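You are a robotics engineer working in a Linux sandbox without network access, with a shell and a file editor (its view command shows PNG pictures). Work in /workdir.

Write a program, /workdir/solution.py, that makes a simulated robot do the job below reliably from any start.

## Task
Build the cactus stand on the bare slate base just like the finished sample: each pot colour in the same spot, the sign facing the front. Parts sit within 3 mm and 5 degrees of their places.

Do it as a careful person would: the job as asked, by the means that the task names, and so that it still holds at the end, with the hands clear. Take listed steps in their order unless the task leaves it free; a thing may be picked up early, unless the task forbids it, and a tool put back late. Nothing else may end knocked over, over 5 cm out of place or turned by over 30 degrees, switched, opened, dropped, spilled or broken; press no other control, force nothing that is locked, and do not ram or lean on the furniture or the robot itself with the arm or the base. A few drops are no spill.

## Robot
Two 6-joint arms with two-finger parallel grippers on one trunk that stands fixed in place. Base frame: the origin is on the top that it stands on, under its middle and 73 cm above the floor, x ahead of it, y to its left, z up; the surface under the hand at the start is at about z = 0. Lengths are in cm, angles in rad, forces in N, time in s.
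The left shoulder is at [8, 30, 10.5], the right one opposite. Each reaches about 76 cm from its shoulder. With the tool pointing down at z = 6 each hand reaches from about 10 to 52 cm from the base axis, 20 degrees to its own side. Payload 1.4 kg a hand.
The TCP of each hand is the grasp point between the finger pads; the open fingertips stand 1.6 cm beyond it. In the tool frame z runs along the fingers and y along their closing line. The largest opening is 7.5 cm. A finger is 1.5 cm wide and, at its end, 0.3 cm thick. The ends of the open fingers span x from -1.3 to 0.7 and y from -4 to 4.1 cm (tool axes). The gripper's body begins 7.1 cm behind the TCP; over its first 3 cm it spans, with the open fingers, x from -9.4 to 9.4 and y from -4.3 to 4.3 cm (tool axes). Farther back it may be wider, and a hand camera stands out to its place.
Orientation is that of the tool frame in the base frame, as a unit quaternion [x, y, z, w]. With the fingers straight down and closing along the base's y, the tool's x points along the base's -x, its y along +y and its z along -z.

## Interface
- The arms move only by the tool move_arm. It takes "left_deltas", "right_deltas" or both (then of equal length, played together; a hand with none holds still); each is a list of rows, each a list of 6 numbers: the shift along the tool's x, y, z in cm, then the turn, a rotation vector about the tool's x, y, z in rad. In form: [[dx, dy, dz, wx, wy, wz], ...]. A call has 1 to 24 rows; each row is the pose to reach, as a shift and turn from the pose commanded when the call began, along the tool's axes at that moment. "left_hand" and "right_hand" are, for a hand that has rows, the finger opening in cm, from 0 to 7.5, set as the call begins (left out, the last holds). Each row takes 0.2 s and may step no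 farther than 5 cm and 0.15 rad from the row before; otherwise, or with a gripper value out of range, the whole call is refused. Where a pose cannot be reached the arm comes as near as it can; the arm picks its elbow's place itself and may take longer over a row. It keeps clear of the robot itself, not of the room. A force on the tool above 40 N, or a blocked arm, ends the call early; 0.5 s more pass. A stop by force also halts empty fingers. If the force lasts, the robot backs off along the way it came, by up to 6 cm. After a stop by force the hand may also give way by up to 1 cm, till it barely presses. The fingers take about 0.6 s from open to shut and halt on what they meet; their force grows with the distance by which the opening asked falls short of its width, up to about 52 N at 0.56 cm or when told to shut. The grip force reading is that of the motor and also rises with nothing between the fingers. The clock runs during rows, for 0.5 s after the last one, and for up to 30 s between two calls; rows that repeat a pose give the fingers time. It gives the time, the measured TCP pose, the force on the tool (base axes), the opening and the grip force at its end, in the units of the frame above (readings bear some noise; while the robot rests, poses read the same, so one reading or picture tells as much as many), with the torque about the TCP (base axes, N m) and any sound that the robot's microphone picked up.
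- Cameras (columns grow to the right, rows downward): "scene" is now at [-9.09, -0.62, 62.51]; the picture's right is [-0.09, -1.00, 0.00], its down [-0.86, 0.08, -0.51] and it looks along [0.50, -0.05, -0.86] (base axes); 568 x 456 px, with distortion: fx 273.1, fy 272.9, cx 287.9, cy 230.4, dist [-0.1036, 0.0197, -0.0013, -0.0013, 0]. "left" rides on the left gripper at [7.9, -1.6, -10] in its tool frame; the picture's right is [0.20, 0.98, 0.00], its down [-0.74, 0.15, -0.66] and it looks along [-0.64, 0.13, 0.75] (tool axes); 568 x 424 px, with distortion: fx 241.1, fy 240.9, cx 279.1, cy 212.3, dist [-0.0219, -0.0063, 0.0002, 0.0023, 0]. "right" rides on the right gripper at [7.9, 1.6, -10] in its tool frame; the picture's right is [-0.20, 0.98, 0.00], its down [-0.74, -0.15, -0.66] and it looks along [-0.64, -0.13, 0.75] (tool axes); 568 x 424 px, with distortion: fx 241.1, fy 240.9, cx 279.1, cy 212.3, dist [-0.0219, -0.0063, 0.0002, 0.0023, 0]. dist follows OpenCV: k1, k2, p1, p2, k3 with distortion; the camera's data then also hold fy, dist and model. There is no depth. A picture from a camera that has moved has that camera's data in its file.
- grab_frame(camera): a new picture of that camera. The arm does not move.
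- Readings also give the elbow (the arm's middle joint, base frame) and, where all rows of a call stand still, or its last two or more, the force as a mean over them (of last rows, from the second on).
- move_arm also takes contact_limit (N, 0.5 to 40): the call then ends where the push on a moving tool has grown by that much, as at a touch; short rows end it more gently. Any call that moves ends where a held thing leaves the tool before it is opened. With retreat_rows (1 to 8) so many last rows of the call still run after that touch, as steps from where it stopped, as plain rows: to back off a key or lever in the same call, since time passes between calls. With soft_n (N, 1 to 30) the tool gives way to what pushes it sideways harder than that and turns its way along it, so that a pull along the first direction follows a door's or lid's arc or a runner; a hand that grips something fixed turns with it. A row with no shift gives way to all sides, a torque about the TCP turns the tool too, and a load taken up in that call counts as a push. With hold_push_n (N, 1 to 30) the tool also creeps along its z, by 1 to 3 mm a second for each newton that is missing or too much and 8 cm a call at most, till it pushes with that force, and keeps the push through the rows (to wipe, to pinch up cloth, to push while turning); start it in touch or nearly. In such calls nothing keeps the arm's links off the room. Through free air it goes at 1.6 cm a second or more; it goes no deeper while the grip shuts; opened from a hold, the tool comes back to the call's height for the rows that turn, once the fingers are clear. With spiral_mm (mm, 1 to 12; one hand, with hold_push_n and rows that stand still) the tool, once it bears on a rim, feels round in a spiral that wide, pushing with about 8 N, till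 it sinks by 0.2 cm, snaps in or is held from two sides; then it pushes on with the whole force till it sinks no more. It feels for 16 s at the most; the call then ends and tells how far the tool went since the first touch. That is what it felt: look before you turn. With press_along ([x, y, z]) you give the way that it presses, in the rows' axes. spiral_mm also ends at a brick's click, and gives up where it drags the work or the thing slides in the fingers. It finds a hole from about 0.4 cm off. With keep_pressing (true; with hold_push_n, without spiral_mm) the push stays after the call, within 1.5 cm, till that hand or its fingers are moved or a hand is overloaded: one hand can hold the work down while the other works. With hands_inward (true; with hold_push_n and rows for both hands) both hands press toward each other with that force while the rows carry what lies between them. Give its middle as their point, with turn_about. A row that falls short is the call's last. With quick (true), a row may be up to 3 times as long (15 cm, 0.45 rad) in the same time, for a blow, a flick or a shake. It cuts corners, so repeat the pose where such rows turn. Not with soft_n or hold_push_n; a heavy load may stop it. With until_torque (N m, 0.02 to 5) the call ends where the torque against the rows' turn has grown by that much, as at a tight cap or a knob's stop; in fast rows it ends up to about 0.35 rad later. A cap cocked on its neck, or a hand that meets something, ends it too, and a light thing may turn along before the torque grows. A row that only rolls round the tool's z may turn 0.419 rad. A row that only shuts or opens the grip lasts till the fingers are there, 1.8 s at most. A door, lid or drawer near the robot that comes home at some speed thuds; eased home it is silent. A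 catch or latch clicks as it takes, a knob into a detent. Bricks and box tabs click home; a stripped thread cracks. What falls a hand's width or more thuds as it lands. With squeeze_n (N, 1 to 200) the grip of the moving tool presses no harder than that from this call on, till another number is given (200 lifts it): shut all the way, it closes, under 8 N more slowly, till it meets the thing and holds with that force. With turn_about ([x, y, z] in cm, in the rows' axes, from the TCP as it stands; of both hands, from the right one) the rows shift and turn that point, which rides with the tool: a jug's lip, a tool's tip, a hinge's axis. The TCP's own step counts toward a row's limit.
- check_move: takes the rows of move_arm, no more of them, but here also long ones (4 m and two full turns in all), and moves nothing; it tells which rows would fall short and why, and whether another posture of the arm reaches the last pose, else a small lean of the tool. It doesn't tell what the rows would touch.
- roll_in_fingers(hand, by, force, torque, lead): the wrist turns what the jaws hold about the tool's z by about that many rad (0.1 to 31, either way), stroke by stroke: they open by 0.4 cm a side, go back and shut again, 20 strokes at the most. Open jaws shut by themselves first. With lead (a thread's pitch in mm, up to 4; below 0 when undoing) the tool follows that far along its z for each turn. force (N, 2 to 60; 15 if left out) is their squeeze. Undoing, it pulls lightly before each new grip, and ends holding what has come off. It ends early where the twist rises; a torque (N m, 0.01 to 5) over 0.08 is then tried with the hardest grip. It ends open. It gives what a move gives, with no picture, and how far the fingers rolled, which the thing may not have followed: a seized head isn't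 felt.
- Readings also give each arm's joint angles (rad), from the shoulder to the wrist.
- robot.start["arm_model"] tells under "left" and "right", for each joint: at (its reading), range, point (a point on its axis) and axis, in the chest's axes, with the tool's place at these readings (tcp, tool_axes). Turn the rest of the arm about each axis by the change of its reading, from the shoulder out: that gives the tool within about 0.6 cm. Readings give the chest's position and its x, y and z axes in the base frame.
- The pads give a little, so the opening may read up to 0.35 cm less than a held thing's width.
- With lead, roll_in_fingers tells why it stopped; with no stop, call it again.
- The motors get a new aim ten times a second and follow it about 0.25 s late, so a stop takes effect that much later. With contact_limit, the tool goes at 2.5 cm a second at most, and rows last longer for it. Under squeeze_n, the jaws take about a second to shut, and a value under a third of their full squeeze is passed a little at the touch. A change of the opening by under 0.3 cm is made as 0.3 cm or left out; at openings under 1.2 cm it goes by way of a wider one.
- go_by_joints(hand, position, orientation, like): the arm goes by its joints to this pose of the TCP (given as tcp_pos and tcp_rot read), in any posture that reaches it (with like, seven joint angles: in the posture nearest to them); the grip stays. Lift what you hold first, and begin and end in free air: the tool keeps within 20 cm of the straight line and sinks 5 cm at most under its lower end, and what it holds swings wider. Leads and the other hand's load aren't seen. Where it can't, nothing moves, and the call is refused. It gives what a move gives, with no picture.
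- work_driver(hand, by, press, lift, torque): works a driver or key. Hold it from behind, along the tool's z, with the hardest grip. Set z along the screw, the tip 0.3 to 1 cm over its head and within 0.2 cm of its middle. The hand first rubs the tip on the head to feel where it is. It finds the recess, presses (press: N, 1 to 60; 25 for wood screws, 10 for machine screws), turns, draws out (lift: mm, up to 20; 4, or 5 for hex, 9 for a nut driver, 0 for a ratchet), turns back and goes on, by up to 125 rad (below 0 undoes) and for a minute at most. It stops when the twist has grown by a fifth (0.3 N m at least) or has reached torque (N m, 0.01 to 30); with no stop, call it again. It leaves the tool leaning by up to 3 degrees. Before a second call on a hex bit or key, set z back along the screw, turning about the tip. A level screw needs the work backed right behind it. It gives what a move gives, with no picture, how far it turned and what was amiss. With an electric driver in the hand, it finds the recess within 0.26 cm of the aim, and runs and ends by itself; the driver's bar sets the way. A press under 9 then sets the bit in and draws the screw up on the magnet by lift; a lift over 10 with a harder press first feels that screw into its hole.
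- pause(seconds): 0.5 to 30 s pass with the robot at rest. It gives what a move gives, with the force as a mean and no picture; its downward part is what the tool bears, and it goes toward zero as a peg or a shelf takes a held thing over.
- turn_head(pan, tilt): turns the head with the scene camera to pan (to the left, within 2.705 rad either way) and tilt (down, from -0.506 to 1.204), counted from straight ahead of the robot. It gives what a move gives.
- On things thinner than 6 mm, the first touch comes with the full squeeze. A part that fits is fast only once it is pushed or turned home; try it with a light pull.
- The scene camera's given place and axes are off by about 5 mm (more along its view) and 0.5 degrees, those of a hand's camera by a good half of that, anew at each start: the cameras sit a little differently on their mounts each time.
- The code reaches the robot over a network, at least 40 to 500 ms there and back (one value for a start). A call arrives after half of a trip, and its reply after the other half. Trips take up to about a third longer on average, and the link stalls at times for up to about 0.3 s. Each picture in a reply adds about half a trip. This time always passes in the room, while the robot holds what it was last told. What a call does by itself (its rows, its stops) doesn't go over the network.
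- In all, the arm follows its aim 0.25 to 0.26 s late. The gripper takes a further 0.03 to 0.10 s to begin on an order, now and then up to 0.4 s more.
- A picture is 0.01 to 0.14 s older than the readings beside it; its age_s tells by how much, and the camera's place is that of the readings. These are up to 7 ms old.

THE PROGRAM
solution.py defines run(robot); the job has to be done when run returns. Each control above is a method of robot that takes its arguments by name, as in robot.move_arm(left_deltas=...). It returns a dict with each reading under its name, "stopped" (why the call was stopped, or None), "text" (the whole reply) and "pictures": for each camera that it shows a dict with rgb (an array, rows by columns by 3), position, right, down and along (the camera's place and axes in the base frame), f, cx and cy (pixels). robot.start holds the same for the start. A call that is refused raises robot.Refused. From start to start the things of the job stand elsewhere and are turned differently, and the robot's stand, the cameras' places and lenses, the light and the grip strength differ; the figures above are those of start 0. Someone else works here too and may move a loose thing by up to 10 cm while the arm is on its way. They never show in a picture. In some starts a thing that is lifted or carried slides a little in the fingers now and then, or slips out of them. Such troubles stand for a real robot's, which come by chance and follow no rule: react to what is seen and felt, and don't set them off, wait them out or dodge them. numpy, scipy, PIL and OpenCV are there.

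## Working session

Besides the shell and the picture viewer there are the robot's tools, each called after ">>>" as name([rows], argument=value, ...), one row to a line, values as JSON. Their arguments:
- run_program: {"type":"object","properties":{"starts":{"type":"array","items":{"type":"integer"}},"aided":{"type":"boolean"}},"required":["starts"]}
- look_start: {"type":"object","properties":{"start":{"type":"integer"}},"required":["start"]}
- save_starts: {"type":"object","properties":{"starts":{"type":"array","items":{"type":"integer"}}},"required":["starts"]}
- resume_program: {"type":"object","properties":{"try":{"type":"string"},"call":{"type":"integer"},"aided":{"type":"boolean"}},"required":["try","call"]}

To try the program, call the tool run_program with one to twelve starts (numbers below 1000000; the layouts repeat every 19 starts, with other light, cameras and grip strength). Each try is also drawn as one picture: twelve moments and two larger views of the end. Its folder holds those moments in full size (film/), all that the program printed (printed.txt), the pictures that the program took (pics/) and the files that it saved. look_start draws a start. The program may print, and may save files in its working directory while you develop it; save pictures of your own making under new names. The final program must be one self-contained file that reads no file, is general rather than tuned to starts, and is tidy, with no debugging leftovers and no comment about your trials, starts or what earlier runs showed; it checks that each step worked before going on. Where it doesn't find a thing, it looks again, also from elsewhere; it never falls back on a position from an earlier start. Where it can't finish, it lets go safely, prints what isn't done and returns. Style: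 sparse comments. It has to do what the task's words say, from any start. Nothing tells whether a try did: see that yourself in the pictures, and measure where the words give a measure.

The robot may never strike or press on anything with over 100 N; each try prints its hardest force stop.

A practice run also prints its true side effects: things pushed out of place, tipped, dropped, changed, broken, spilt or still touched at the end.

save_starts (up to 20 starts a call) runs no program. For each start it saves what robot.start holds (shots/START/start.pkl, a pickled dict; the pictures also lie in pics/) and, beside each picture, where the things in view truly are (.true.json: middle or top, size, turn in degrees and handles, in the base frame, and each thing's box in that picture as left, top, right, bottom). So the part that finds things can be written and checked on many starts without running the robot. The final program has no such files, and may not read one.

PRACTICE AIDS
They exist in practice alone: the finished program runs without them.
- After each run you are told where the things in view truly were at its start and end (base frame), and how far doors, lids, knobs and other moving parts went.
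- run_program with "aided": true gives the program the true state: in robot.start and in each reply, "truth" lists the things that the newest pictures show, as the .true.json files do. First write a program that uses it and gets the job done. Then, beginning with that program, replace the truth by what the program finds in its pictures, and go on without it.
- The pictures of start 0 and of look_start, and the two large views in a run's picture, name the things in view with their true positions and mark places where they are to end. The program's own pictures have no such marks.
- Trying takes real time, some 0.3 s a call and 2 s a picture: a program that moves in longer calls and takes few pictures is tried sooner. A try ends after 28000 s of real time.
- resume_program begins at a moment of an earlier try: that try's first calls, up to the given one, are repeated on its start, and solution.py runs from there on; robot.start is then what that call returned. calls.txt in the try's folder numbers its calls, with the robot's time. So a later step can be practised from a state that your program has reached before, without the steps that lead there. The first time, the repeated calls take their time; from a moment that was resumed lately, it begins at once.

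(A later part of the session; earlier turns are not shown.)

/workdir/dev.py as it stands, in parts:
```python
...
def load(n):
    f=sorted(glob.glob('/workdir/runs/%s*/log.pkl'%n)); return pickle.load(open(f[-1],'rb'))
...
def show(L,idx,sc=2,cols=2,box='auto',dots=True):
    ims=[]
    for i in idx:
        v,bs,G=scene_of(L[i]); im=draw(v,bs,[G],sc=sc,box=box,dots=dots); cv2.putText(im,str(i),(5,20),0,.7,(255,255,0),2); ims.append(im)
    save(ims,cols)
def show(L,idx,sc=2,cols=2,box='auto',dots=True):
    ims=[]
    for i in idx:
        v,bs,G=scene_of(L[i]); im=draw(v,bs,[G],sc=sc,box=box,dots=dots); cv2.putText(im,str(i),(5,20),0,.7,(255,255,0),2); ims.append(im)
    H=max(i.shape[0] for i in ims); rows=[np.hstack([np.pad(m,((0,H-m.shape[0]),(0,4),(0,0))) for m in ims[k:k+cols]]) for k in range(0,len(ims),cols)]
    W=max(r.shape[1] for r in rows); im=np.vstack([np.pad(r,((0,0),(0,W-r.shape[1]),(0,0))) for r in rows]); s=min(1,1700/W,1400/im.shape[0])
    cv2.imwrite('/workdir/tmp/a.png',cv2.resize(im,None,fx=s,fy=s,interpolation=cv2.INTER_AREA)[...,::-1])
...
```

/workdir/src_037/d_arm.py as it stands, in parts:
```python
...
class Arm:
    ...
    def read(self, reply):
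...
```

>>> run_program(starts=[144,147,150,141,139,140,133,135,136,146,138,148])

```text
start 144: the program ran to its end; ended at 1228 s after 767 calls; force stops 0; side effects: none; picture: runs/037_start144/film.png
truly, at the start (base frame, cm): bare slate base middle [31.5, -10.8, 0.8], turned -84.0 degrees; stepped side panel middle [44.8, 9.5, 7.2], turned -90.0 degrees; stepped side panel middle [44.8, 4.5, 7.2], turned -90.0 degrees; plant shelf board middle [25.7, 6.2, 0.4], turned 61.0 degrees; plant shelf board middle [35.0, 9.6, 0.4], turned 94.0 degrees; plant shelf board middle [12.7, -2.7, 0.4], turned 127.0 degrees; red-potted cactus middle [12.5, -14.1, 1.5], turned 113.0 degrees; pink-potted cactus middle [14.0, -27.1, 2.3], turned -71.0 degrees; yellow-potted cactus middle [17.0, -22.7, 1.7], turned -82.0 degrees; blue-potted cactus middle [41.9, -22.9, 1.5], turned -78.0 degrees; black-potted cactus middle [43.1, -18.7, 2.3], turned -22.0 degrees; white-potted cactus middle [23.2, -30.6, 2.0], turned -6.0 degrees; little shop sign middle [41.5, -7.5, 1.7], turned -90.0 degrees; white eaves frame middle [42.3, 25.5, 0.4], turned -90.0 degrees; gold finial middle [41.6, 35.5, 1.3], turned 90.0 degrees; finished sample stand middle [46.0, -36.2, 7.5], turned -109.0 degrees
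truly, at the end (base frame, cm): bare slate base middle [31.5, -10.8, 0.8], turned -84.0 degrees; stepped side panel middle [31.5, -4.9, 7.5], turned -84.0 degrees; stepped side panel middle [32.6, -16.5, 7.5], turned -84.0 degrees; plant shelf board middle [34.5, -10.5, 8.8], turned 96.0 degrees; plant shelf board middle [28.1, -11.1, 4.0], turned 95.0 degrees; plant shelf board middle [31.3, -10.8, 6.4], turned 95.0 degrees; red-potted cactus middle [31.5, -13.1, 7.8], turned 90.0 degrees; pink-potted cactus middle [34.2, -8.0, 11.0], turned -45.0 degrees; yellow-potted cactus middle [28.3, -13.5, 5.6], turned 160.0 degrees; blue-potted cactus middle [27.9, -8.8, 5.4], turned -82.0 degrees; black-potted cactus middle [34.7, -12.8, 11.0], turned -51.0 degrees; white-potted cactus middle [31.1, -8.4, 8.3], turned 35.0 degrees; little shop sign middle [36.9, -10.2, 13.6], turned -85.0 degrees; brick plinth middle [29.5, 42.0, 1.0], turned -90.0 degrees; green cactus kit middle [24.3, -43.0, 0.9], turned -88.0 degrees; orange crate kit middle [32.3, -43.0, 0.9], turned -88.0 degrees
truly, parts that move: brown mailer left lid wing turns from 90 (shut) to 0 (open) degrees: 0 at the start, 0 to 0 on the way, 0 at the end
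low right pot: the pot 11 isn't where it was
The stand is built.
wall 2552 cpu 394 {'go_by_joints': (2, 2), 'check_move': (190, 326), 'move_arm': (371, 1019), 'turn_head': (4, 4), 'grab_frame': (200, 453)}

start 147: the program ran to its end; ended at 943 s after 775 calls; force stops 0; side effects: none; picture: runs/037_start147/film.png
truly, at the start (base frame, cm): bare slate base middle [27.3, -10.6, 0.8], turned -101.0 degrees; stepped side panel middle [44.8, 9.5, 7.2], turned -90.0 degrees; stepped side panel middle [44.8, 4.5, 7.2], turned -90.0 degrees; plant shelf board middle [23.7, 7.4, 0.4], turned -93.0 degrees; plant shelf board middle [33.1, 10.6, 0.4], turned -116.0 degrees; plant shelf board middle [11.1, 0.3, 0.4], turned -105.0 degrees; red-potted cactus middle [20.1, -23.0, 1.5], turned 109.0 degrees; pink-potted cactus middle [14.1, -28.3, 2.3], turned -59.0 degrees; yellow-potted cactus middle [27.8, -22.4, 1.7], turned -80.0 degrees; blue-potted cactus middle [38.6, -25.0, 1.5], turned -38.0 degrees; black-potted cactus middle [39.8, -19.6, 2.3], turned -81.0 degrees; white-potted cactus middle [40.3, -30.1, 2.0], turned -158.0 degrees; little shop sign middle [41.5, -7.5, 1.7], turned -90.0 degrees; white eaves frame middle [42.3, 25.5, 0.4], turned -90.0 degrees; gold finial middle [41.6, 35.5, 1.3], turned 90.0 degrees; glazed roof middle [27.3, 26.0, 3.2], turned -90.0 degrees
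truly, at the end (base frame, cm): bare slate base middle [27.3, -10.6, 0.8], turned -101.0 degrees; stepped side panel middle [29.0, -5.0, 7.5], turned -101.0 degrees; stepped side panel middle [26.7, -16.4, 7.5], turned -101.0 degrees; plant shelf board middle [30.3, -11.2, 8.8], turned -101.0 degrees; plant shelf board middle [27.2, -10.6, 6.4], turned -101.0 degrees; plant shelf board middle [24.0, -9.9, 4.0], turned -101.0 degrees; red-potted cactus middle [26.6, -12.9, 7.8], turned 112.0 degrees; pink-potted cactus middle [30.7, -8.9, 11.0], turned -50.0 degrees; yellow-potted cactus middle [23.5, -12.3, 5.6], turned -141.0 degrees; blue-potted cactus middle [24.5, -7.6, 5.4], turned -58.0 degrees; black-potted cactus middle [29.8, -13.6, 11.0], turned -109.0 degrees; white-potted cactus middle [27.6, -8.2, 8.3], turned -170.0 degrees; little shop sign middle [32.6, -11.6, 13.6], turned -101.0 degrees; green cactus kit middle [24.3, -43.0, 0.9], turned -88.0 degrees; orange crate kit middle [32.3, -43.0, 0.9], turned -88.0 degrees; brown mailer left lid wing middle [28.3, -60.5, 0.2], turned to 0.0 degrees (shut 90.0, open 0.0)
truly, parts that move: brown mailer left lid wing turns from 90 (shut) to 0 (open) degrees: 0 at the start, 0 to 0 on the way, 0 at the end; brown mailer left inner wall turns from 90 (shut) to 0 (open) degrees: 0 at the start, 0 to 0 on the way, 0 at the end
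not seen in its place: sign
The stand is built.
wall 2241 cpu 307 {'go_by_joints': (2, 1), 'check_move': (190, 249), 'move_arm': (366, 939), 'turn_head': (3, 2), 'grab_frame': (214, 427)}

start 150: the program ran to its end; ended at 1121 s after 883 calls; force stops 0; side effects: none; picture: runs/037_start150/film.png
truly, at the start (base frame, cm): bare slate base middle [27.8, -20.9, 0.8], turned -94.0 degrees; stepped side panel middle [44.8, -0.5, 7.2], turned -90.0 degrees; stepped side panel middle [44.8, -5.5, 7.2], turned -90.0 degrees; plant shelf board middle [9.9, 0.0, 0.4], turned 109.0 degrees; plant shelf board middle [26.8, 0.5, 0.4], turned -114.0 degrees; plant shelf board middle [34.4, -1.9, 0.4], turned -87.0 degrees; red-potted cactus middle [15.7, -25.6, 1.5], turned -109.0 degrees; yellow-potted cactus middle [26.9, -33.9, 1.7], turned -88.0 degrees; blue-potted cactus middle [33.2, -38.6, 1.5], turned 2.0 degrees; black-potted cactus middle [33.7, -32.9, 2.3], turned -49.0 degrees; white-potted cactus middle [30.3, -43.3, 2.0], turned -33.0 degrees; little shop sign middle [41.5, -17.5, 1.7], turned -90.0 degrees; seedling trough middle [41.3, 32.3, 1.1], turned -90.0 degrees; little potting table middle [47.3, 32.3, 2.5], turned -90.0 degrees; gold finial middle [41.6, 25.5, 1.3], turned 90.0 degrees; finished sample stand middle [46.8, -34.1, 7.5], turned -82.0 degrees
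truly, at the end (base frame, cm): bare slate base middle [27.8, -20.9, 0.8], turned -93.0 degrees; stepped side panel middle [28.7, -15.1, 7.5], turned -93.0 degrees; stepped side panel middle [28.1, -26.7, 7.5], turned -93.0 degrees; plant shelf board middle [24.5, -20.7, 4.0], turned 87.0 degrees; plant shelf board middle [30.9, -21.1, 8.8], turned -93.0 degrees; plant shelf board middle [27.7, -20.9, 6.4], turned -93.0 degrees; red-potted cactus middle [27.5, -23.3, 7.8], turned -36.0 degrees; pink-potted cactus middle [31.0, -18.7, 11.0], turned 112.0 degrees; yellow-potted cactus middle [24.4, -23.2, 5.6], turned -62.0 degrees; blue-potted cactus middle [24.6, -18.4, 5.4], turned 15.0 degrees; black-potted cactus middle [30.7, -23.5, 11.0], turned -57.0 degrees; white-potted cactus middle [27.7, -18.5, 8.3], turned -9.0 degrees; little shop sign middle [33.2, -21.2, 13.6], turned -93.0 degrees; green cactus kit middle [24.3, -53.0, 0.9], turned -88.0 degrees; orange crate kit middle [32.3, -53.0, 0.9], turned -88.0 degrees; teal-tubbed agave middle [41.3, 40.5, 2.3], turned -90.0 degrees
truly, parts that move: brown mailer left inner wall turns from 90 (shut) to 0 (open) degrees: 0 at the start, 0 to 0 on the way, 0 at the end; brown mailer left back ear turns from 90 (shut) to 0 (open) degrees: 0 at the start, 0 to 0 on the way, 0 at the end
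middle board: the stand isn't where it was
top left pot: the pot 11 isn't where it was
The stand is built.
wall 2415 cpu 369 {'go_by_joints': (2, 1), 'check_move': (198, 294), 'move_arm': (445, 1006), 'turn_head': (12, 20), 'grab_frame': (226, 443)}

start 141: the program ran to its end; ended at 976 s after 678 calls; force stops 0; side effects: none; picture: runs/037_start141/film.png
truly, at the start (base frame, cm): bare slate base middle [30.1, -5.9, 0.8], turned -93.0 degrees; stepped side panel middle [44.8, 14.5, 7.2], turned -90.0 degrees; stepped side panel middle [44.8, 9.5, 7.2], turned -90.0 degrees; plant shelf board middle [13.3, 14.0, 0.4], turned 178.0 degrees; plant shelf board middle [17.3, -5.7, 0.4], turned -101.0 degrees; plant shelf board middle [29.6, 10.9, 0.4], turned -146.0 degrees; red-potted cactus middle [23.0, -16.8, 1.5], turned -68.0 degrees; pink-potted cactus middle [11.8, -20.2, 2.3], turned -81.0 degrees; yellow-potted cactus middle [28.4, -17.6, 1.7], turned -58.0 degrees; blue-potted cactus middle [22.7, -21.3, 1.5], turned -73.0 degrees; black-potted cactus middle [37.1, -19.2, 2.3], turned -74.0 degrees; white-potted cactus middle [35.5, -25.6, 2.0], turned -55.0 degrees; little shop sign middle [41.5, -2.5, 1.7], turned -90.0 degrees; white eaves frame middle [42.3, 30.5, 0.4], turned -90.0 degrees; gold finial middle [41.6, 40.5, 1.3], turned 90.0 degrees; glazed roof middle [27.3, 31.0, 3.2], turned -90.0 degrees
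truly, at the end (base frame, cm): bare slate base middle [30.1, -5.9, 0.8], turned -93.0 degrees; stepped side panel middle [31.0, -0.1, 7.5], turned -93.0 degrees; stepped side panel middle [30.4, -11.7, 7.5], turned -93.0 degrees; plant shelf board middle [26.8, -5.7, 4.0], turned 87.0 degrees; plant shelf board middle [33.2, -6.0, 8.8], turned -93.0 degrees; plant shelf board middle [30.0, -5.9, 6.4], turned 87.0 degrees; red-potted cactus middle [29.8, -8.2, 7.8], turned -86.0 degrees; pink-potted cactus middle [33.3, -3.6, 11.0], turned -132.0 degrees; yellow-potted cactus middle [26.6, -8.1, 5.6], turned -88.0 degrees; blue-potted cactus middle [26.9, -3.3, 5.4], turned -70.0 degrees; black-potted cactus middle [33.0, -8.4, 11.0], turned -94.0 degrees; white-potted cactus middle [30.1, -3.5, 8.3], turned -64.0 degrees; little shop sign middle [35.5, -6.2, 13.6], turned -93.0 degrees; brick plinth middle [29.5, 47.0, 1.0], turned -90.0 degrees; brown mailer left lid wing middle [28.3, -55.5, 0.2], turned to 0.0 degrees (shut 90.0, open 0.0); brown mailer left back ear middle [19.5, -54.5, 0.2], turned to 0.0 degrees (shut 90.0, open 0.0)
truly, parts that move: brown mailer left lid wing turns from 90 (shut) to 0 (open) degrees: 0 at the start, 0 to 0 on the way, 0 at the end; brown mailer left back ear turns from 90 (shut) to 0 (open) degrees: 0 at the start, 0 to 0 on the way, 0 at the end
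The stand is built.
wall 2094 cpu 231 {'go_by_joints': (2, 1), 'check_move': (160, 247), 'move_arm': (326, 935), 'turn_head': (3, 3), 'grab_frame': (187, 416)}

start 139: the program ran to its end; ended at 803 s after 702 calls; force stops 0; side effects: none; picture: runs/037_start139/film.png
truly, at the start (base frame, cm): bare slate base middle [31.0, -8.4, 0.8], turned -99.0 degrees; stepped side panel middle [44.8, 9.5, 7.2], turned -90.0 degrees; stepped side panel middle [44.8, 4.5, 7.2], turned -90.0 degrees; plant shelf board middle [10.2, 7.8, 0.4], turned -8.0 degrees; plant shelf board middle [13.6, -8.8, 0.4], turned 74.0 degrees; plant shelf board middle [44.0, 14.5, 0.4], turned -175.0 degrees; red-potted cactus middle [24.6, -23.5, 1.5], turned -107.0 degrees; pink-potted cactus middle [20.6, -14.9, 2.3], turned -171.0 degrees; yellow-potted cactus middle [29.7, -25.5, 1.7], turned -73.0 degrees; blue-potted cactus middle [17.0, -20.4, 1.5], turned -39.0 degrees; black-potted cactus middle [34.9, -23.7, 2.3], turned -44.0 degrees; white-potted cactus middle [28.3, -33.4, 2.0], turned -27.0 degrees; little shop sign middle [41.5, -7.5, 1.7], turned -90.0 degrees; white eaves frame middle [42.3, 25.5, 0.4], turned -90.0 degrees; finished sample stand middle [45.7, -34.4, 7.5], turned -102.0 degrees; gold finial middle [41.6, 35.5, 1.3], turned 90.0 degrees
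truly, at the end (base frame, cm): bare slate base middle [31.1, -8.4, 0.8], turned -99.0 degrees; stepped side panel middle [32.6, -2.8, 7.5], turned -99.0 degrees; stepped side panel middle [30.7, -14.2, 7.5], turned -99.0 degrees; plant shelf board middle [30.9, -8.4, 6.4], turned 81.0 degrees; plant shelf board middle [34.0, -8.9, 8.8], turned 81.0 degrees; plant shelf board middle [27.7, -7.9, 4.0], turned 81.0 degrees; red-potted cactus middle [30.5, -10.8, 7.8], turned -114.0 degrees; pink-potted cactus middle [34.4, -6.5, 11.0], turned 157.0 degrees; yellow-potted cactus middle [27.3, -10.3, 5.6], turned -92.0 degrees; blue-potted cactus middle [28.1, -5.4, 5.4], turned 20.0 degrees; black-potted cactus middle [33.6, -11.3, 11.0], turned -65.0 degrees; white-potted cactus middle [31.2, -6.0, 8.3], turned -20.0 degrees; little shop sign middle [36.4, -9.3, 13.6], turned -99.0 degrees; green cactus kit middle [24.3, -43.0, 0.9], turned -88.0 degrees; brick plinth middle [29.5, 42.0, 1.0], turned -90.0 degrees; orange crate kit middle [32.3, -43.0, 0.9], turned -88.0 degrees
truly, parts that move: brown mailer left lid wing turns from 90 (shut) to 0 (open) degrees: 0 at the start, 0 to 0 on the way, 0 at the end
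The stand is built.
wall 1815 cpu 182 {'go_by_joints': (2, 1), 'check_move': (170, 179), 'move_arm': (342, 885), 'turn_head': (3, 2), 'grab_frame': (185, 369)}

start 140: the program ran to its end; ended at 1039 s after 772 calls; force stops 0; side effects: none; picture: runs/037_start140/film.png
truly, at the start (base frame, cm): bare slate base middle [30.6, -9.1, 0.8], turned -85.0 degrees; stepped side panel middle [44.8, 9.5, 7.2], turned -90.0 degrees; stepped side panel middle [44.8, 4.5, 7.2], turned -90.0 degrees; plant shelf board middle [13.9, 6.2, 0.4], turned 106.0 degrees; plant shelf board middle [23.7, 12.3, 0.4], turned -72.0 degrees; plant shelf board middle [44.6, 14.5, 0.4], turned 11.0 degrees; red-potted cactus middle [13.9, -16.7, 1.5], turned -63.0 degrees; pink-potted cactus middle [17.9, -23.9, 2.3], turned -74.0 degrees; yellow-potted cactus middle [26.2, -26.3, 1.7], turned -76.0 degrees; blue-potted cactus middle [26.0, -32.1, 1.5], turned -62.0 degrees; black-potted cactus middle [40.1, -22.4, 2.3], turned -63.0 degrees; white-potted cactus middle [33.8, -22.2, 2.0], turned -79.0 degrees; little shop sign middle [41.5, -7.5, 1.7], turned -90.0 degrees; white eaves frame middle [42.3, 25.5, 0.4], turned -90.0 degrees; gold finial middle [41.6, 35.5, 1.3], turned 90.0 degrees; finished sample stand middle [48.6, -35.6, 7.5], turned -126.0 degrees
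truly, at the end (base frame, cm): bare slate base middle [21.9, -13.0, 0.8], turned -86.0 degrees; stepped side panel middle [22.0, -7.1, 7.5], turned -86.0 degrees; stepped side panel middle [22.9, -18.7, 7.5], turned -86.0 degrees; plant shelf board middle [24.9, -12.7, 8.8], turned 95.0 degrees; plant shelf board middle [21.7, -13.0, 6.4], turned -85.0 degrees; plant shelf board middle [18.5, -13.2, 4.0], turned -85.0 degrees; red-potted cactus middle [21.9, -15.4, 7.8], turned -77.0 degrees; pink-potted cactus middle [24.7, -10.4, 11.0], turned -178.0 degrees; yellow-potted cactus middle [18.7, -15.6, 5.6], turned -61.0 degrees; blue-potted cactus middle [18.3, -10.9, 5.4], turned -30.0 degrees; black-potted cactus middle [25.1, -15.1, 11.0], turned -73.0 degrees; white-potted cactus middle [21.5, -10.6, 8.3], turned -102.0 degrees; little shop sign middle [27.3, -12.5, 13.6], turned -86.0 degrees; brick plinth middle [29.5, 42.0, 1.0], turned -90.0 degrees; green cactus kit middle [24.3, -43.0, 0.9], turned -88.0 degrees; brown mailer left lid wing middle [28.3, -60.5, 0.2], turned to 0.0 degrees (shut 90.0, open 0.0)
truly, parts that move: brown mailer left lid wing turns from 90 (shut) to 0 (open) degrees: 0 at the start, 0 to 0 on the way, 0 at the end; brown mailer left back ear turns from 90 (shut) to 0 (open) degrees: 0 at the start, 0 to 0 on the way, 0 at the end
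Trying again: the left hand's camera doesn't find the base where it was
The stand is built.
wall 2152 cpu 211 {'go_by_joints': (2, 1), 'check_move': (179, 247), 'move_arm': (378, 994), 'turn_head': (5, 6), 'grab_frame': (208, 479)}

start 133: the program ran to its end; ended at 944 s after 762 calls; force stops 0; side effects: none; picture: runs/037_start133/film.png
truly, at the start (base frame, cm): bare slate base middle [25.5, -10.6, 0.8], turned -88.0 degrees; stepped side panel middle [44.8, 9.5, 7.2], turned -90.0 degrees; stepped side panel middle [44.8, 4.5, 7.2], turned -90.0 degrees; plant shelf board middle [8.3, -7.2, 0.4], turned 98.0 degrees; plant shelf board middle [26.4, 5.5, 0.4], turned -59.0 degrees; plant shelf board middle [34.9, 7.5, 0.4], turned -84.0 degrees; red-potted cactus middle [19.4, -23.7, 1.5], turned -116.0 degrees; pink-potted cactus middle [15.0, -17.7, 2.3], turned -87.0 degrees; yellow-potted cactus middle [28.0, -26.0, 1.7], turned -133.0 degrees; blue-potted cactus middle [30.2, -30.9, 1.5], turned -61.0 degrees; black-potted cactus middle [37.3, -18.5, 2.3], turned -165.0 degrees; white-potted cactus middle [35.6, -27.3, 2.0], turned -75.0 degrees; little shop sign middle [41.5, -7.5, 1.7], turned -90.0 degrees; white eaves frame middle [42.3, 25.5, 0.4], turned -90.0 degrees; gold finial middle [41.6, 35.5, 1.3], turned 90.0 degrees; glazed roof middle [27.3, 26.0, 3.2], turned -90.0 degrees
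truly, at the end (base frame, cm): bare slate base middle [25.5, -10.6, 0.8], turned -88.0 degrees; stepped side panel middle [25.8, -4.8, 7.5], turned -88.0 degrees; stepped side panel middle [26.3, -16.4, 7.5], turned -88.0 degrees; plant shelf board middle [28.5, -10.5, 8.8], turned -88.0 degrees; plant shelf board middle [25.3, -10.6, 6.4], turned -88.0 degrees; plant shelf board middle [22.1, -10.8, 4.0], turned -88.0 degrees; red-potted cactus middle [25.3, -13.1, 7.8], turned -80.0 degrees; pink-potted cactus middle [28.3, -8.1, 11.0], turned -107.0 degrees; yellow-potted cactus middle [22.1, -13.2, 5.6], turned -122.0 degrees; blue-potted cactus middle [22.0, -8.4, 5.4], turned -58.0 degrees; black-potted cactus middle [28.5, -12.9, 11.0], turned 155.0 degrees; white-potted cactus middle [25.2, -8.2, 8.3], turned -69.0 degrees; little shop sign middle [30.8, -10.4, 13.6], turned -88.0 degrees; green cactus kit middle [24.3, -43.0, 0.9], turned -88.0 degrees; brick plinth middle [29.5, 42.0, 1.0], turned -90.0 degrees; orange crate kit middle [32.3, -43.0, 0.9], turned -88.0 degrees
truly, parts that move: brown mailer left lid wing turns from 90 (shut) to 0 (open) degrees: 0 at the start, 0 to 0 on the way, 0 at the end
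middle left pot: the pot 10 isn't where it was
The stand is built.
wall 2114 cpu 257 {'go_by_joints': (2, 1), 'check_move': (188, 237), 'move_arm': (365, 955), 'turn_head': (4, 4), 'grab_frame': (203, 401)}

start 135: the program ran to its end; ended at 913 s after 712 calls; force stops 0; side effects: none; picture: runs/037_start135/film.png
truly, at the start (base frame, cm): bare slate base middle [31.4, -9.5, 0.8], turned -96.0 degrees; stepped side panel middle [44.8, 9.5, 7.2], turned -90.0 degrees; stepped side panel middle [44.8, 4.5, 7.2], turned -90.0 degrees; plant shelf board middle [13.7, -12.2, 0.4], turned 118.0 degrees; plant shelf board middle [19.2, 8.7, 0.4], turned 24.0 degrees; plant shelf board middle [35.2, 8.5, 0.4], turned 81.0 degrees; red-potted cactus middle [23.0, -21.3, 1.5], turned 26.0 degrees; pink-potted cactus middle [15.7, -27.6, 2.3], turned -71.0 degrees; yellow-potted cactus middle [26.9, -25.3, 1.7], turned -81.0 degrees; blue-potted cactus middle [27.0, -30.3, 1.5], turned -64.0 degrees; black-potted cactus middle [39.5, -23.8, 2.3], turned 99.0 degrees; white-potted cactus middle [45.7, -24.3, 2.0], turned 165.0 degrees; little shop sign middle [41.5, -7.5, 1.7], turned -90.0 degrees; white eaves frame middle [42.3, 25.5, 0.4], turned -90.0 degrees; gold finial middle [41.6, 35.5, 1.3], turned 90.0 degrees; glazed roof middle [27.3, 26.0, 3.2], turned -90.0 degrees
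truly, at the end (base frame, cm): bare slate base middle [31.4, -9.5, 0.8], turned -96.0 degrees; stepped side panel middle [32.7, -3.8, 7.5], turned -96.0 degrees; stepped side panel middle [31.4, -15.3, 7.5], turned -96.0 degrees; plant shelf board middle [34.4, -9.8, 8.8], turned 83.0 degrees; plant shelf board middle [31.3, -9.5, 6.4], turned 83.0 degrees; plant shelf board middle [28.1, -9.1, 4.0], turned 84.0 degrees; red-potted cactus middle [31.0, -11.8, 7.8], turned 22.0 degrees; pink-potted cactus middle [34.8, -7.5, 11.0], turned 44.0 degrees; yellow-potted cactus middle [27.8, -11.5, 5.6], turned -81.0 degrees; blue-potted cactus middle [28.3, -6.7, 5.4], turned -49.0 degrees; black-potted cactus middle [34.1, -12.2, 11.0], turned 84.0 degrees; white-potted cactus middle [31.5, -7.1, 8.3], turned 152.0 degrees; little shop sign middle [36.8, -10.0, 13.6], turned -96.0 degrees; green cactus kit middle [24.3, -43.0, 0.9], turned -88.0 degrees; brick plinth middle [29.5, 42.0, 1.0], turned -90.0 degrees; orange crate kit middle [32.3, -43.0, 0.9], turned -88.0 degrees
truly, parts that move: brown mailer left lid wing turns from 90 (shut) to 0 (open) degrees: 0 at the start, 0 to 0 on the way, 0 at the end; brown mailer left inner wall turns from 90 (shut) to 0 (open) degrees: 0 at the start, 0 to 0 on the way, 0 at the end
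middle board: the board 4 isn't where it was
The stand is built.
wall 1973 cpu 191 {'go_by_joints': (2, 2), 'check_move': (174, 214), 'move_arm': (343, 935), 'turn_head': (4, 3), 'grab_frame': (189, 404)}

start 136: the program ran to its end; ended at 947 s after 658 calls; force stops 0; side effects: none; picture: runs/037_start136/film.png
truly, at the start (base frame, cm): bare slate base middle [29.0, -9.6, 0.8], turned -100.0 degrees; stepped side panel middle [44.8, 9.5, 7.2], turned -90.0 degrees; stepped side panel middle [44.8, 4.5, 7.2], turned -90.0 degrees; plant shelf board middle [8.9, 9.6, 0.4], turned -85.0 degrees; plant shelf board middle [14.0, -14.9, 0.4], turned 121.0 degrees; plant shelf board middle [29.5, 4.9, 0.4], turned 25.0 degrees; red-potted cactus middle [24.4, -22.3, 1.5], turned -85.0 degrees; pink-potted cactus middle [15.7, -25.9, 2.3], turned -175.0 degrees; yellow-potted cactus middle [32.5, -21.3, 1.7], turned -99.0 degrees; blue-potted cactus middle [25.7, -32.1, 1.5], turned -42.0 degrees; black-potted cactus middle [37.5, -23.9, 2.3], turned -40.0 degrees; white-potted cactus middle [23.4, -27.8, 2.0], turned -159.0 degrees; little shop sign middle [41.5, -7.5, 1.7], turned -90.0 degrees; white eaves frame middle [42.3, 25.5, 0.4], turned -90.0 degrees; gold finial middle [41.6, 35.5, 1.3], turned 90.0 degrees; glazed roof middle [27.3, 26.0, 3.2], turned -90.0 degrees
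truly, at the end (base frame, cm): bare slate base middle [29.1, -9.6, 0.8], turned -100.0 degrees; stepped side panel middle [30.7, -4.0, 7.5], turned -100.0 degrees; stepped side panel middle [28.6, -15.4, 7.5], turned -100.0 degrees; plant shelf board middle [32.1, -10.1, 8.8], turned -100.0 degrees; plant shelf board middle [25.8, -9.0, 4.0], turned 80.0 degrees; plant shelf board middle [28.9, -9.6, 6.4], turned 80.0 degrees; red-potted cactus middle [28.6, -11.9, 7.8], turned -95.0 degrees; pink-potted cactus middle [32.5, -7.8, 11.0], turned -73.0 degrees; yellow-potted cactus middle [25.3, -11.4, 5.6], turned -178.0 degrees; blue-potted cactus middle [26.2, -6.7, 5.4], turned -16.0 degrees; black-potted cactus middle [31.6, -12.5, 11.0], turned -61.0 degrees; white-potted cactus middle [29.4, -7.2, 8.3], turned -145.0 degrees; little shop sign middle [34.4, -10.5, 13.6], turned -100.0 degrees; green cactus kit middle [24.3, -43.0, 0.9], turned -88.0 degrees; brick plinth middle [29.5, 42.0, 1.0], turned -90.0 degrees; orange crate kit middle [32.3, -43.0, 0.9], turned -88.0 degrees
truly, parts that move: brown mailer left lid wing turns from 90 (shut) to 0 (open) degrees: 0 at the start, 0 to 0 on the way, 0 at the end
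top left pot: the pot 7 isn't where it was
The stand is built.
wall 2078 cpu 247 {'go_by_joints': (2, 1), 'check_move': (163, 242), 'move_arm': (303, 876), 'turn_head': (4, 3), 'grab_frame': (186, 441)}

start 146: the program ran to its end; ended at 808 s after 668 calls; force stops 0; side effects: none; picture: runs/037_start146/film.png
truly, at the start (base frame, cm): bare slate base middle [30.0, -14.4, 0.8], turned -92.0 degrees; stepped side panel middle [44.8, 4.5, 7.2], turned -90.0 degrees; stepped side panel middle [44.8, -0.5, 7.2], turned -90.0 degrees; plant shelf board middle [59.2, 5.5, 0.4], turned 117.0 degrees; plant shelf board middle [10.4, 1.8, 0.4], turned -102.0 degrees; plant shelf board middle [31.1, 5.9, 0.4], turned -115.0 degrees; red-potted cactus middle [17.0, -26.0, 1.5], turned 115.0 degrees; pink-potted cactus middle [17.3, -20.5, 2.3], turned -64.0 degrees; yellow-potted cactus middle [27.1, -25.0, 1.7], turned -91.0 degrees; blue-potted cactus middle [29.6, -32.5, 1.5], turned 41.0 degrees; black-potted cactus middle [33.6, -25.1, 2.3], turned -70.0 degrees; white-potted cactus middle [31.5, -38.5, 2.0], turned -29.0 degrees; little shop sign middle [41.5, -12.5, 1.7], turned -90.0 degrees; gold finial middle [41.6, 30.5, 1.3], turned 90.0 degrees; seedling trough middle [41.3, 37.3, 1.1], turned -90.0 degrees; little potting table middle [47.3, 37.3, 2.5], turned -90.0 degrees
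truly, at the end (base frame, cm): bare slate base middle [30.1, -14.4, 0.8], turned -92.0 degrees; stepped side panel middle [30.9, -8.6, 7.5], turned -92.0 degrees; stepped side panel middle [30.4, -20.2, 7.5], turned -92.0 degrees; plant shelf board middle [26.7, -14.2, 4.0], turned 88.0 degrees; plant shelf board middle [29.9, -14.4, 6.4], turned -92.0 degrees; plant shelf board middle [33.1, -14.5, 8.8], turned -92.0 degrees; red-potted cactus middle [29.8, -16.8, 7.8], turned 8.0 degrees; pink-potted cactus middle [33.2, -12.1, 11.0], turned -42.0 degrees; yellow-potted cactus middle [26.6, -16.7, 5.6], turned -133.0 degrees; blue-potted cactus middle [26.8, -11.9, 5.4], turned 45.0 degrees; black-potted cactus middle [33.0, -17.0, 11.0], turned -150.0 degrees; white-potted cactus middle [29.9, -12.0, 8.3], turned -13.0 degrees; little shop sign middle [35.4, -14.6, 13.6], turned -92.0 degrees; green cactus kit middle [24.3, -48.0, 0.9], turned -88.0 degrees; orange crate kit middle [32.3, -48.0, 0.9], turned -88.0 degrees; brick plinth middle [29.5, 37.0, 1.0], turned -90.0 degrees
truly, parts that move: brown mailer left back ear turns from 90 (shut) to 0 (open) degrees: 0 at the start, 0 to 0 on the way, 0 at the end; brown mailer left lid wing turns from 90 (shut) to 0 (open) degrees: 0 at the start, 0 to 0 on the way, 0 at the end
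The stand is built.
wall 1863 cpu 204 {'go_by_joints': (2, 1), 'check_move': (165, 191), 'move_arm': (306, 849), 'turn_head': (6, 8), 'grab_frame': (189, 385)}

start 138: the program ran to its end; ended at 2154 s after 1739 calls; force stops 0; side effects: none; picture: runs/037_start138/film.png
truly, at the start (base frame, cm): bare slate base middle [29.6, -11.2, 0.8], turned -90.0 degrees; stepped side panel middle [44.8, 9.5, 7.2], turned -90.0 degrees; stepped side panel middle [44.8, 4.5, 7.2], turned -90.0 degrees; plant shelf board middle [9.1, -7.2, 0.4], turned -81.0 degrees; plant shelf board middle [24.2, 5.8, 0.4], turned -73.0 degrees; plant shelf board middle [33.9, 5.7, 0.4], turned -104.0 degrees; red-potted cactus middle [18.2, -17.7, 1.5], turned -25.0 degrees; pink-potted cactus middle [13.0, -20.6, 2.3], turned -91.0 degrees; yellow-potted cactus middle [30.5, -22.2, 1.7], turned -7.0 degrees; blue-potted cactus middle [22.7, -30.4, 1.5], turned -25.0 degrees; black-potted cactus middle [36.2, -22.0, 2.3], turned -61.0 degrees; white-potted cactus middle [35.3, -28.1, 2.0], turned -46.0 degrees; little shop sign middle [41.5, -7.5, 1.7], turned -90.0 degrees; white eaves frame middle [42.3, 25.5, 0.4], turned -90.0 degrees; gold finial middle [41.6, 35.5, 1.3], turned 90.0 degrees; finished sample stand middle [48.0, -27.3, 7.5], turned -106.0 degrees
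truly, at the end (base frame, cm): bare slate base middle [31.7, -13.7, 0.8], turned -105.0 degrees; stepped side panel middle [33.8, -8.3, 7.5], turned -105.0 degrees; stepped side panel middle [30.8, -19.5, 7.5], turned -105.0 degrees; plant shelf board middle [28.5, -12.8, 4.0], turned -105.0 degrees; plant shelf board middle [34.6, -14.5, 8.8], turned -105.0 degrees; plant shelf board middle [31.6, -13.7, 6.4], turned -105.0 degrees; red-potted cactus middle [31.0, -15.9, 7.8], turned -49.0 degrees; pink-potted cactus middle [34.9, -13.4, 10.5], turned -177.0 degrees; yellow-potted cactus middle [27.9, -15.1, 5.6], turned -91.0 degrees; blue-potted cactus middle [29.1, -10.5, 5.4], turned -1.0 degrees; black-potted cactus middle [34.0, -16.7, 11.0], turned -161.0 degrees; white-potted cactus middle [32.2, -11.3, 8.3], turned -65.0 degrees; little shop sign middle [37.1, -12.4, 8.4], turned -13.0 degrees; green cactus kit middle [24.3, -43.0, 0.9], turned -88.0 degrees; orange crate kit middle [32.3, -43.0, 0.9], turned -88.0 degrees; brick plinth middle [29.5, 42.0, 1.0], turned -90.0 degrees
truly, parts that move: brown mailer left lid wing turns from 90 (shut) to 0 (open) degrees: 0 at the start, 0 to 0 on the way, 0 at the end; brown mailer left inner wall turns from 90 (shut) to 0 (open) degrees: 0 at the start, 0 to 0 on the way, 0 at the end
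sign: not seen in its place: sign
sign: the sign isn't where it was
sign: the sign isn't where it was
sign: the sign doesn't go in
sign: the sign doesn't go in
sign: the sign has shifted in the fingers
sign: the stand isn't where it was
sign: the stand isn't where it was
Giving up: the sign couldn't be put in its place
Not done: sign.
wall 4739 cpu 698 {'go_by_joints': (2, 1), 'check_move': (299, 355), 'move_arm': (995, 2306), 'turn_head': (10, 11), 'grab_frame': (433, 1071)}

start 148: the program ran to its end; ended at 921 s after 662 calls; force stops 0; side effects: none; picture: runs/037_start148/film.png
truly, at the start (base frame, cm): bare slate base middle [31.7, -9.1, 0.8], turned -89.0 degrees; stepped side panel middle [44.8, 9.5, 7.2], turned -90.0 degrees; stepped side panel middle [44.8, 4.5, 7.2], turned -90.0 degrees; plant shelf board middle [21.9, 11.8, 0.4], turned 106.0 degrees; plant shelf board middle [12.6, -12.1, 0.4], turned 159.0 degrees; plant shelf board middle [31.5, 7.2, 0.4], turned -85.0 degrees; red-potted cactus middle [19.1, -23.7, 1.5], turned 19.0 degrees; pink-potted cactus middle [12.3, -19.7, 2.3], turned -104.0 degrees; yellow-potted cactus middle [28.4, -20.5, 1.7], turned -92.0 degrees; blue-potted cactus middle [27.3, -28.2, 1.5], turned -44.0 degrees; black-potted cactus middle [34.0, -20.6, 2.3], turned -73.0 degrees; white-potted cactus middle [41.1, -22.2, 2.0], turned -162.0 degrees; little shop sign middle [41.5, -7.5, 1.7], turned -90.0 degrees; white eaves frame middle [42.3, 25.5, 0.4], turned -90.0 degrees; gold finial middle [41.6, 35.5, 1.3], turned 90.0 degrees; finished sample stand middle [49.8, -35.4, 7.5], turned -97.0 degrees
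truly, at the end (base frame, cm): bare slate base middle [31.7, -9.2, 0.8], turned -89.0 degrees; stepped side panel middle [32.2, -3.3, 7.5], turned -89.0 degrees; stepped side panel middle [32.3, -14.9, 7.5], turned -89.0 degrees; plant shelf board middle [31.5, -9.1, 6.4], turned 91.0 degrees; plant shelf board middle [34.8, -9.1, 8.8], turned 90.0 degrees; plant shelf board middle [28.3, -9.2, 4.0], turned -90.0 degrees; red-potted cactus middle [31.5, -11.6, 7.8], turned 63.0 degrees; pink-potted cactus middle [34.8, -6.7, 11.0], turned 51.0 degrees; yellow-potted cactus middle [28.3, -11.6, 5.6], turned -115.0 degrees; blue-potted cactus middle [28.3, -6.8, 5.4], turned -32.0 degrees; black-potted cactus middle [34.7, -11.5, 11.0], turned -130.0 degrees; white-potted cactus middle [31.5, -6.8, 8.3], turned -175.0 degrees; little shop sign middle [37.1, -9.1, 13.6], turned -90.0 degrees; green cactus kit middle [24.3, -43.0, 0.9], turned -88.0 degrees; orange crate kit middle [32.3, -43.0, 0.9], turned -88.0 degrees; brick plinth middle [29.5, 42.0, 1.0], turned -90.0 degrees
truly, parts that move: brown mailer left lid wing turns from 90 (shut) to 0 (open) degrees: 0 at the start, 0 to 0 on the way, 0 at the end
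The stand is built.
wall 2020 cpu 213 {'go_by_joints': (2, 2), 'check_move': (161, 216), 'move_arm': (315, 925), 'turn_head': (3, 3), 'grab_frame': (181, 419)}
```

```bash
cd /workdir
cat > chk.py <<'E'
import sys,numpy as np
# line: start bx by turn  then x y pairs: panelL panelR  low mid top  red pink yellow blue black white  sign
N=[(.6,5.8),(.6,-5.8),(-3.33,0),(-.13,0),(3.07,0),(-.13,-2.4),(3.07,2.4),(-3.33,-2.4),(-3.33,2.4),(3.07,-2.4),(-.13,2.4),(5.4,0)]
for l in sys.stdin:
    v=list(map(float,l.split()))
    if not v: continue
    P=np.array(v[4:]).reshape(-1,2); n=np.array(N[-len(P):])
    def off(a):
        a=np.radians(a+90); return np.linalg.norm((P-v[1:3])@np.array([[np.cos(a),-np.sin(a)],[np.sin(a),np.cos(a)]])-n,axis=1)
    print(int(v[0]),off(v[3]).round(2))
E
python chk.py <<'E'
144 31.5 -10.8 -84 31.5 -13.1 34.2 -8.0 28.3 -13.5 27.9 -8.8 34.7 -12.8 31.1 -8.4 36.9 -10.2
147 27.3 -10.6 -101 26.6 -12.9 30.7 -8.9 23.5 -12.3 24.5 -7.6 29.8 -13.6 27.6 -8.2 32.6 -11.6
150 27.8 -20.9 -93 27.5 -23.3 31.0 -18.7 24.4 -23.2 24.6 -18.4 30.7 -23.5 27.7 -18.5 33.2 -21.2
141 30.1 -5.9 -93 29.8 -8.2 33.3 -3.6 26.6 -8.1 26.9 -3.3 33.0 -8.4 30.1 -3.5 35.5 -6.2
139 31.1 -8.4 -99 30.5 -10.8 34.4 -6.5 27.3 -10.3 28.1 -5.4 33.6 -11.3 31.2 -6.0 36.4 -9.3
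140 21.9 -13.0 -86 21.9 -15.4 24.7 -10.4 18.7 -15.6 18.3 -10.9 25.1 -15.1 21.5 -10.6 27.3 -12.5
133 25.5 -10.6 -88 25.3 -13.1 28.3 -8.1 22.1 -13.2 22.0 -8.4 28.5 -12.9 25.2 -8.2 30.8 -10.4
135 31.4 -9.5 -96 31.0 -11.8 34.8 -7.5 27.8 -11.5 28.3 -6.7 34.1 -12.2 31.5 -7.1 36.8 -10.0
136 29.1 -9.6 -100 28.6 -11.9 32.5 -7.8 25.3 -11.4 26.2 -6.7 31.6 -12.5 29.4 -7.2 34.4 -10.5
146 30.1 -14.4 -92 29.8 -16.8 33.2 -12.1 26.6 -16.7 26.8 -11.9 33.0 -17.0 29.9 -12.0 35.4 -14.6
148 31.7 -9.2 -89 31.5 -11.6 34.8 -6.7 28.3 -11.6 28.3 -6.8 34.7 -11.5 31.5 -6.8 37.1 -9.1
E
sed -n '/snapshot .* sign/,$p' runs/037_start138/log.txt | grep -v "settle\|survey" | cut -c1-140 | head -70
```

```text
144 [0.16 0.14 0.14 0.05 0.12 0.03 0.05]
147 [0.12 0.1  0.08 0.01 0.08 0.04 0.03]
150 [0.05 0.04 0.09 0.07 0.06 0.1  0.02]
141 [0.1  0.06 0.05 0.03 0.07 0.01 0.02]
139 [0.11 0.11 0.14 0.14 0.16 0.15 0.06]
140 [0.04 0.1  0.05 0.13 0.09 0.1  0.12]
133 [0.18 0.18 0.18 0.12 0.15 0.09 0.1 ]
135 [0.08 0.12 0.05 0.08 0.1  0.02 0.07]
136 [0.06 0.05 0.1  0.06 0.11 0.02 0.04]
146 [0.09 0.05 0.09 0.06 0.13 0.15 0.1 ]
148 [0.11 0.09 0.13 0.07 0.12 0.03 0.01]
392 snapshot 631 sign 
393 plan ('sign',) sign r cost=1.3 lean=20. turn=0.
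394 part sign r score=0.78 d=[0.31,-1.5,0.22,0.07,-0.,0.9] n=173.
395 part sign r score=0.75 d=[-0.02,-0.12,-0.,0.05,-0.08,-0.08] n=155.
397 part sign r score=0.48 d=[0.1,-0.19,-0.09,0.2,0.02,0.42] n=147.
399 grip r w=0.3 e=[0.02,0.02,0.15,0.63,-0.49,-0.16] f=[0.9,-0.5,0.8]
400 load r score=0.52 loose=0.1 d=[-0.04,0.,-0.,0.04,-0.06,-0.24] n=123. w=0.3
401 load r score=0.4 loose=0.1 d=[0.,0.,0.,0.,0.,0.] n=129. w=0.3
402 stand r score=0.79 d=[0.05,-0.19,-0.01,-0.58,-0.02,-0.05] sd=[0.04,0.07,0.05] lean=[-0.03,0.52]
403 aside l score=0.61 s2=0.84 d=[-0.,-0.8,0.38,-0.79,0.,0.01] sd=[0.02,0.07,0.02] n=147.
404 snapshot 652 hover 
405 load r score=0.4 loose=0.1 d=[0.,0.,0.,0.,0.,0.] n=114. w=0.3
406 stand r score=0.8 d=[0.02,0.18,0.,0.28,-0.23,0.05] sd=[0.04,0.06,0.04] lean=[0.1,0.6]
407 aside l score=0.75 s2=0.85 d=[-0.,0.05,-0.23,0.73,0.01,-0.01] sd=[0.02,0.06,0.02] n=190.
410 load r score=0.4 loose=0.1 d=[0.,0.,0.,0.,0.,0.] n=118. w=0.3
411 stand r score=0.8 d=[0.04,-0.09,-0.13,-0.01,0.02,0.05] sd=[0.04,0.06,0.05] lean=[-0.01,0.46]
412 aside l score=0.73 s2=0.85 d=[0.,-0.08,0.07,-1.17,0.,-0.] sd=[0.02,0.06,0.01] n=194.
414 aligned r e=[-0.02,0.02,2.56,0.39,-0.31,-0.08] f=[-1.4,0.4,-0.3]
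415 tap r e=[-0.02,0.,1.77,-0.41,0.95,-0.1] f=[-1.8,0.5,-0.4]
416 load r score=0.46 loose=0.1 d=[0.02,-0.01,0.,-0.05,0.12,0.43] n=120. w=0.3
417 stand r score=0.81 d=[0.08,-0.03,-0.01,0.13,-0.2,0.01] sd=[0.04,0.05,0.04] lean=[0.17,0.7]
418 aside l score=0.63 s2=0.85 d=[-0.,0.02,-0.01,0.58,0.,-0.] sd=[0.02,0.06,0.02] n=144.
420 aligned r e=[-0.04,0.01,1.41,0.58,0.13,0.3] f=[4.,4.2,4.2]
421 tap r e=[-0.02,0.18,1.21,0.88,0.43,0.36] f=[-3.6,-0.9,2.2]
422 tap r e=[-0.06,0.46,1.09,1.52,0.8,0.51] f=[-3.9,-1.7,2.8]
423 tap r e=[-0.09,0.71,0.93,1.98,1.35,0.63] f=[-3.5,-2.2,5.8]
424 load r score=0.4 loose=0.1 d=[0.,0.,0.,0.,0.,0.] n=99. w=0.3
425 stand r score=0.79 d=[-0.12,0.1,0.06,0.27,0.17,0.33] sd=[0.04,0.06,0.04] lean=[0.09,0.96]
426 aside l score=0.73 s2=0.82 d=[0.,-0.07,-0.03,-0.59,-0.,0.01] sd=[0.02,0.07,0.03] n=158.
429 load r score=0.42 loose=0.1 d=[-0.02,0.01,0.,0.,-0.1,-0.52] n=111. w=0.3
430 stand r score=0.78 d=[0.1,0.05,-0.04,-0.32,-0.32,-0.32] sd=[0.04,0.06,0.04] lean=[0.96,0.88]
431 aside l score=0.68 s2=0.8 d=[-0.,0.02,-0.13,-1.14,0.,0.] sd=[0.02,0.07,0.03] n=161.
434 load r score=0.44 loose=0.1 d=[0.02,-0.,0.,-0.02,-0.01,0.11] n=122. w=0.3
435 stand r score=0.77 d=[-0.06,-0.14,-0.01,-0.09,0.19,0.03] sd=[0.04,0.05,0.04] lean=[0.01,0.58]
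436 aside l score=0.7 s2=0.85 d=[0.,-0.08,0.49,0.49,0.01,-0.] sd=[0.02,0.07,0.02] n=163.
439 aligned r e=[-0.,0.06,1.53,-0.1,0.44,-0.44] f=[-0.7,0.3,0.1]
440 tap r e=[0.02,0.32,1.32,0.31,0.96,-0.31] f=[-4.5,-2.3,1.4]
441 tap r e=[0.01,0.5,1.27,0.74,1.17,-0.21] f=[-2.9,-1.4,4.6]
442 tap r e=[-0.02,0.71,1.11,1.15,1.61,-0.1] f=[-3.9,-1.8,7.]
443 load r score=0.43 loose=0.1 d=[-0.03,-0.,-0.01,0.08,0.02,-0.14] n=118. w=0.3
444 stand r score=0.81 d=[-0.,0.03,0.03,0.18,-0.01,-0.07] sd=[0.04,0.05,0.04] lean=[0.08,0.86]
445 aside l score=0.6 s2=0.86 d=[0.,-0.07,0.54,0.24,0.,-0.] sd=[0.02,0.09,0.02] n=166.
448 load r score=0.4 loose=0.1 d=[0.,0.,0.,0.,0.,0.] n=120. w=0.3
449 stand r score=0.74 d=[0.04,0.06,-0.14,-0.54,-0.25,0.1] sd=[0.04,0.06,0.04] lean=[0.32,-0.47]
450 aside l score=0.48 s2=0.76 d=[0.,-0.08,0.25,-1.28,0.,0.] sd=[0.02,0.1,0.02] n=132.
453 load r score=0.4 loose=0.1 d=[0.,0.,0.,0.,0.,0.] n=117. w=0.3
454 stand r score=0.78 d=[-0.01,0.14,0.03,-0.14,0.11,0.04] sd=[0.04,0.06,0.06] lean=[-2.,-2.59]
455 aside l score=0.44 s2=0.72 d=[0.,-0.18,0.23,-1.04,0.,0.] sd=[0.02,0.11,0.02] n=110.
458 aligned r e=[0.04,0.08,1.78,1.72,1.29,-0.04] f=[-4.6,-2.,1.7]
459 tap r e=[0.1,0.42,1.59,2.2,1.97,0.12] f=[-4.8,-2.6,4.3]
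460 tap r e=[0.1,0.53,1.52,2.35,2.19,0.17] f=[-3.1,-2.3,7.2]
461 tap r e=[0.04,0.62,1.1,2.25,3.04,0.21] f=[-2.2,-1.5,6.9]
462 aside l score=0.48 s2=0.74 d=[-0.,-0.92,0.73,-0.48,0.,0.01] sd=[0.02,0.09,0.05] n=105.
463 load r score=0.4 loose=0.1 d=[0.,0.,0.,0.,0.,0.] n=130. w=0.3
464 stand r score=0.83 d=[-0.06,-0.22,0.17,0.24,0.2,-0.02] sd=[0.04,0.07,0.06] lean=[-3.21,-2.27]
465 aside l score=0.43 s2=0.79 d=[-0.,-0.72,0.37,0.96,0.,-0.] sd=[0.02,0.1,0.09] n=121.
468 load r score=0.4 loose=0.1 d=[0.,0.,0.,0.,0.,0.] n=129. w=0.3
469 stand r score=0.8 d=[0.,-0.11,-0.13,0.24,0.07,-0.03] sd=[0.04,0.06,0.05] lean=[-2.78,-1.29]
470 aside l score=0.49 s2=0.78 d=[-0.,-0.79,0.44,0.14,0.,0.02] sd=[0.02,0.1,0.06] n=128.
473 load r score=0.4 loose=0.1 d=[0.,0.,0.,0.,0.,0.] n=128. w=0.3
474 stand r score=0.8 d=[0.04,-0.09,-0.05,0.18,-0.05,0.03] sd=[0.04,0.06,0.06] lean=[-2.21,-0.49]
475 aside l score=0.43 s2=0.78 d=[0.,0.59,-0.35,-1.14,-0.,-0.04] sd=[0.02,0.08,0.07] n=146.
478 aligned r e=[0.13,0.2,1.7,-0.57,0.43,0.17] f=[3.6,2.5,7.9]
479 load r score=0.4 loose=0.1 d=[0.,0.,0.,0.,0.,0.] n=114. w=0.3
480 stand r score=0.79 d=[0.01,-0.04,0.11,0.22,-0.02,-0.04] sd=[0.04,0.06,0.06] lean=[-1.41,0.35]
481 aside l score=0.46 s2=0.76 d=[0.,0.6,-0.46,-0.75,-0.,-0.01] sd=[0.02,0.09,0.1] n=147.
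484 load r score=0.4 loose=0.1 d=[0.,0.,0.,0.,0.,0.] n=114. w=0.3
485 stand r score=0.75 d=[-0.03,-0.03,0.,-0.,0.21,-0.08] sd=[0.04,0.06,0.05] lean=[-0.15,1.14]
486 aside l score=0.5 s2=0.72 d=[0.,0.55,-0.41,-0.96,-0.,-0.02] sd=[0.02,0.08,0.06] n=144.
489 load r score=0.4 loose=0.1 d=[0.,0.,0.,0.,0.,0.] n=120. w=0.3
```

```bash
cd /workdir && python - <<'E'
exec(open('/workdir/dev.py').read())
L=load('037_start138')
show(L,[397,400,410,412,416,418],sc=2,cols=3,box=None)
E
```

```text
(no output)
```

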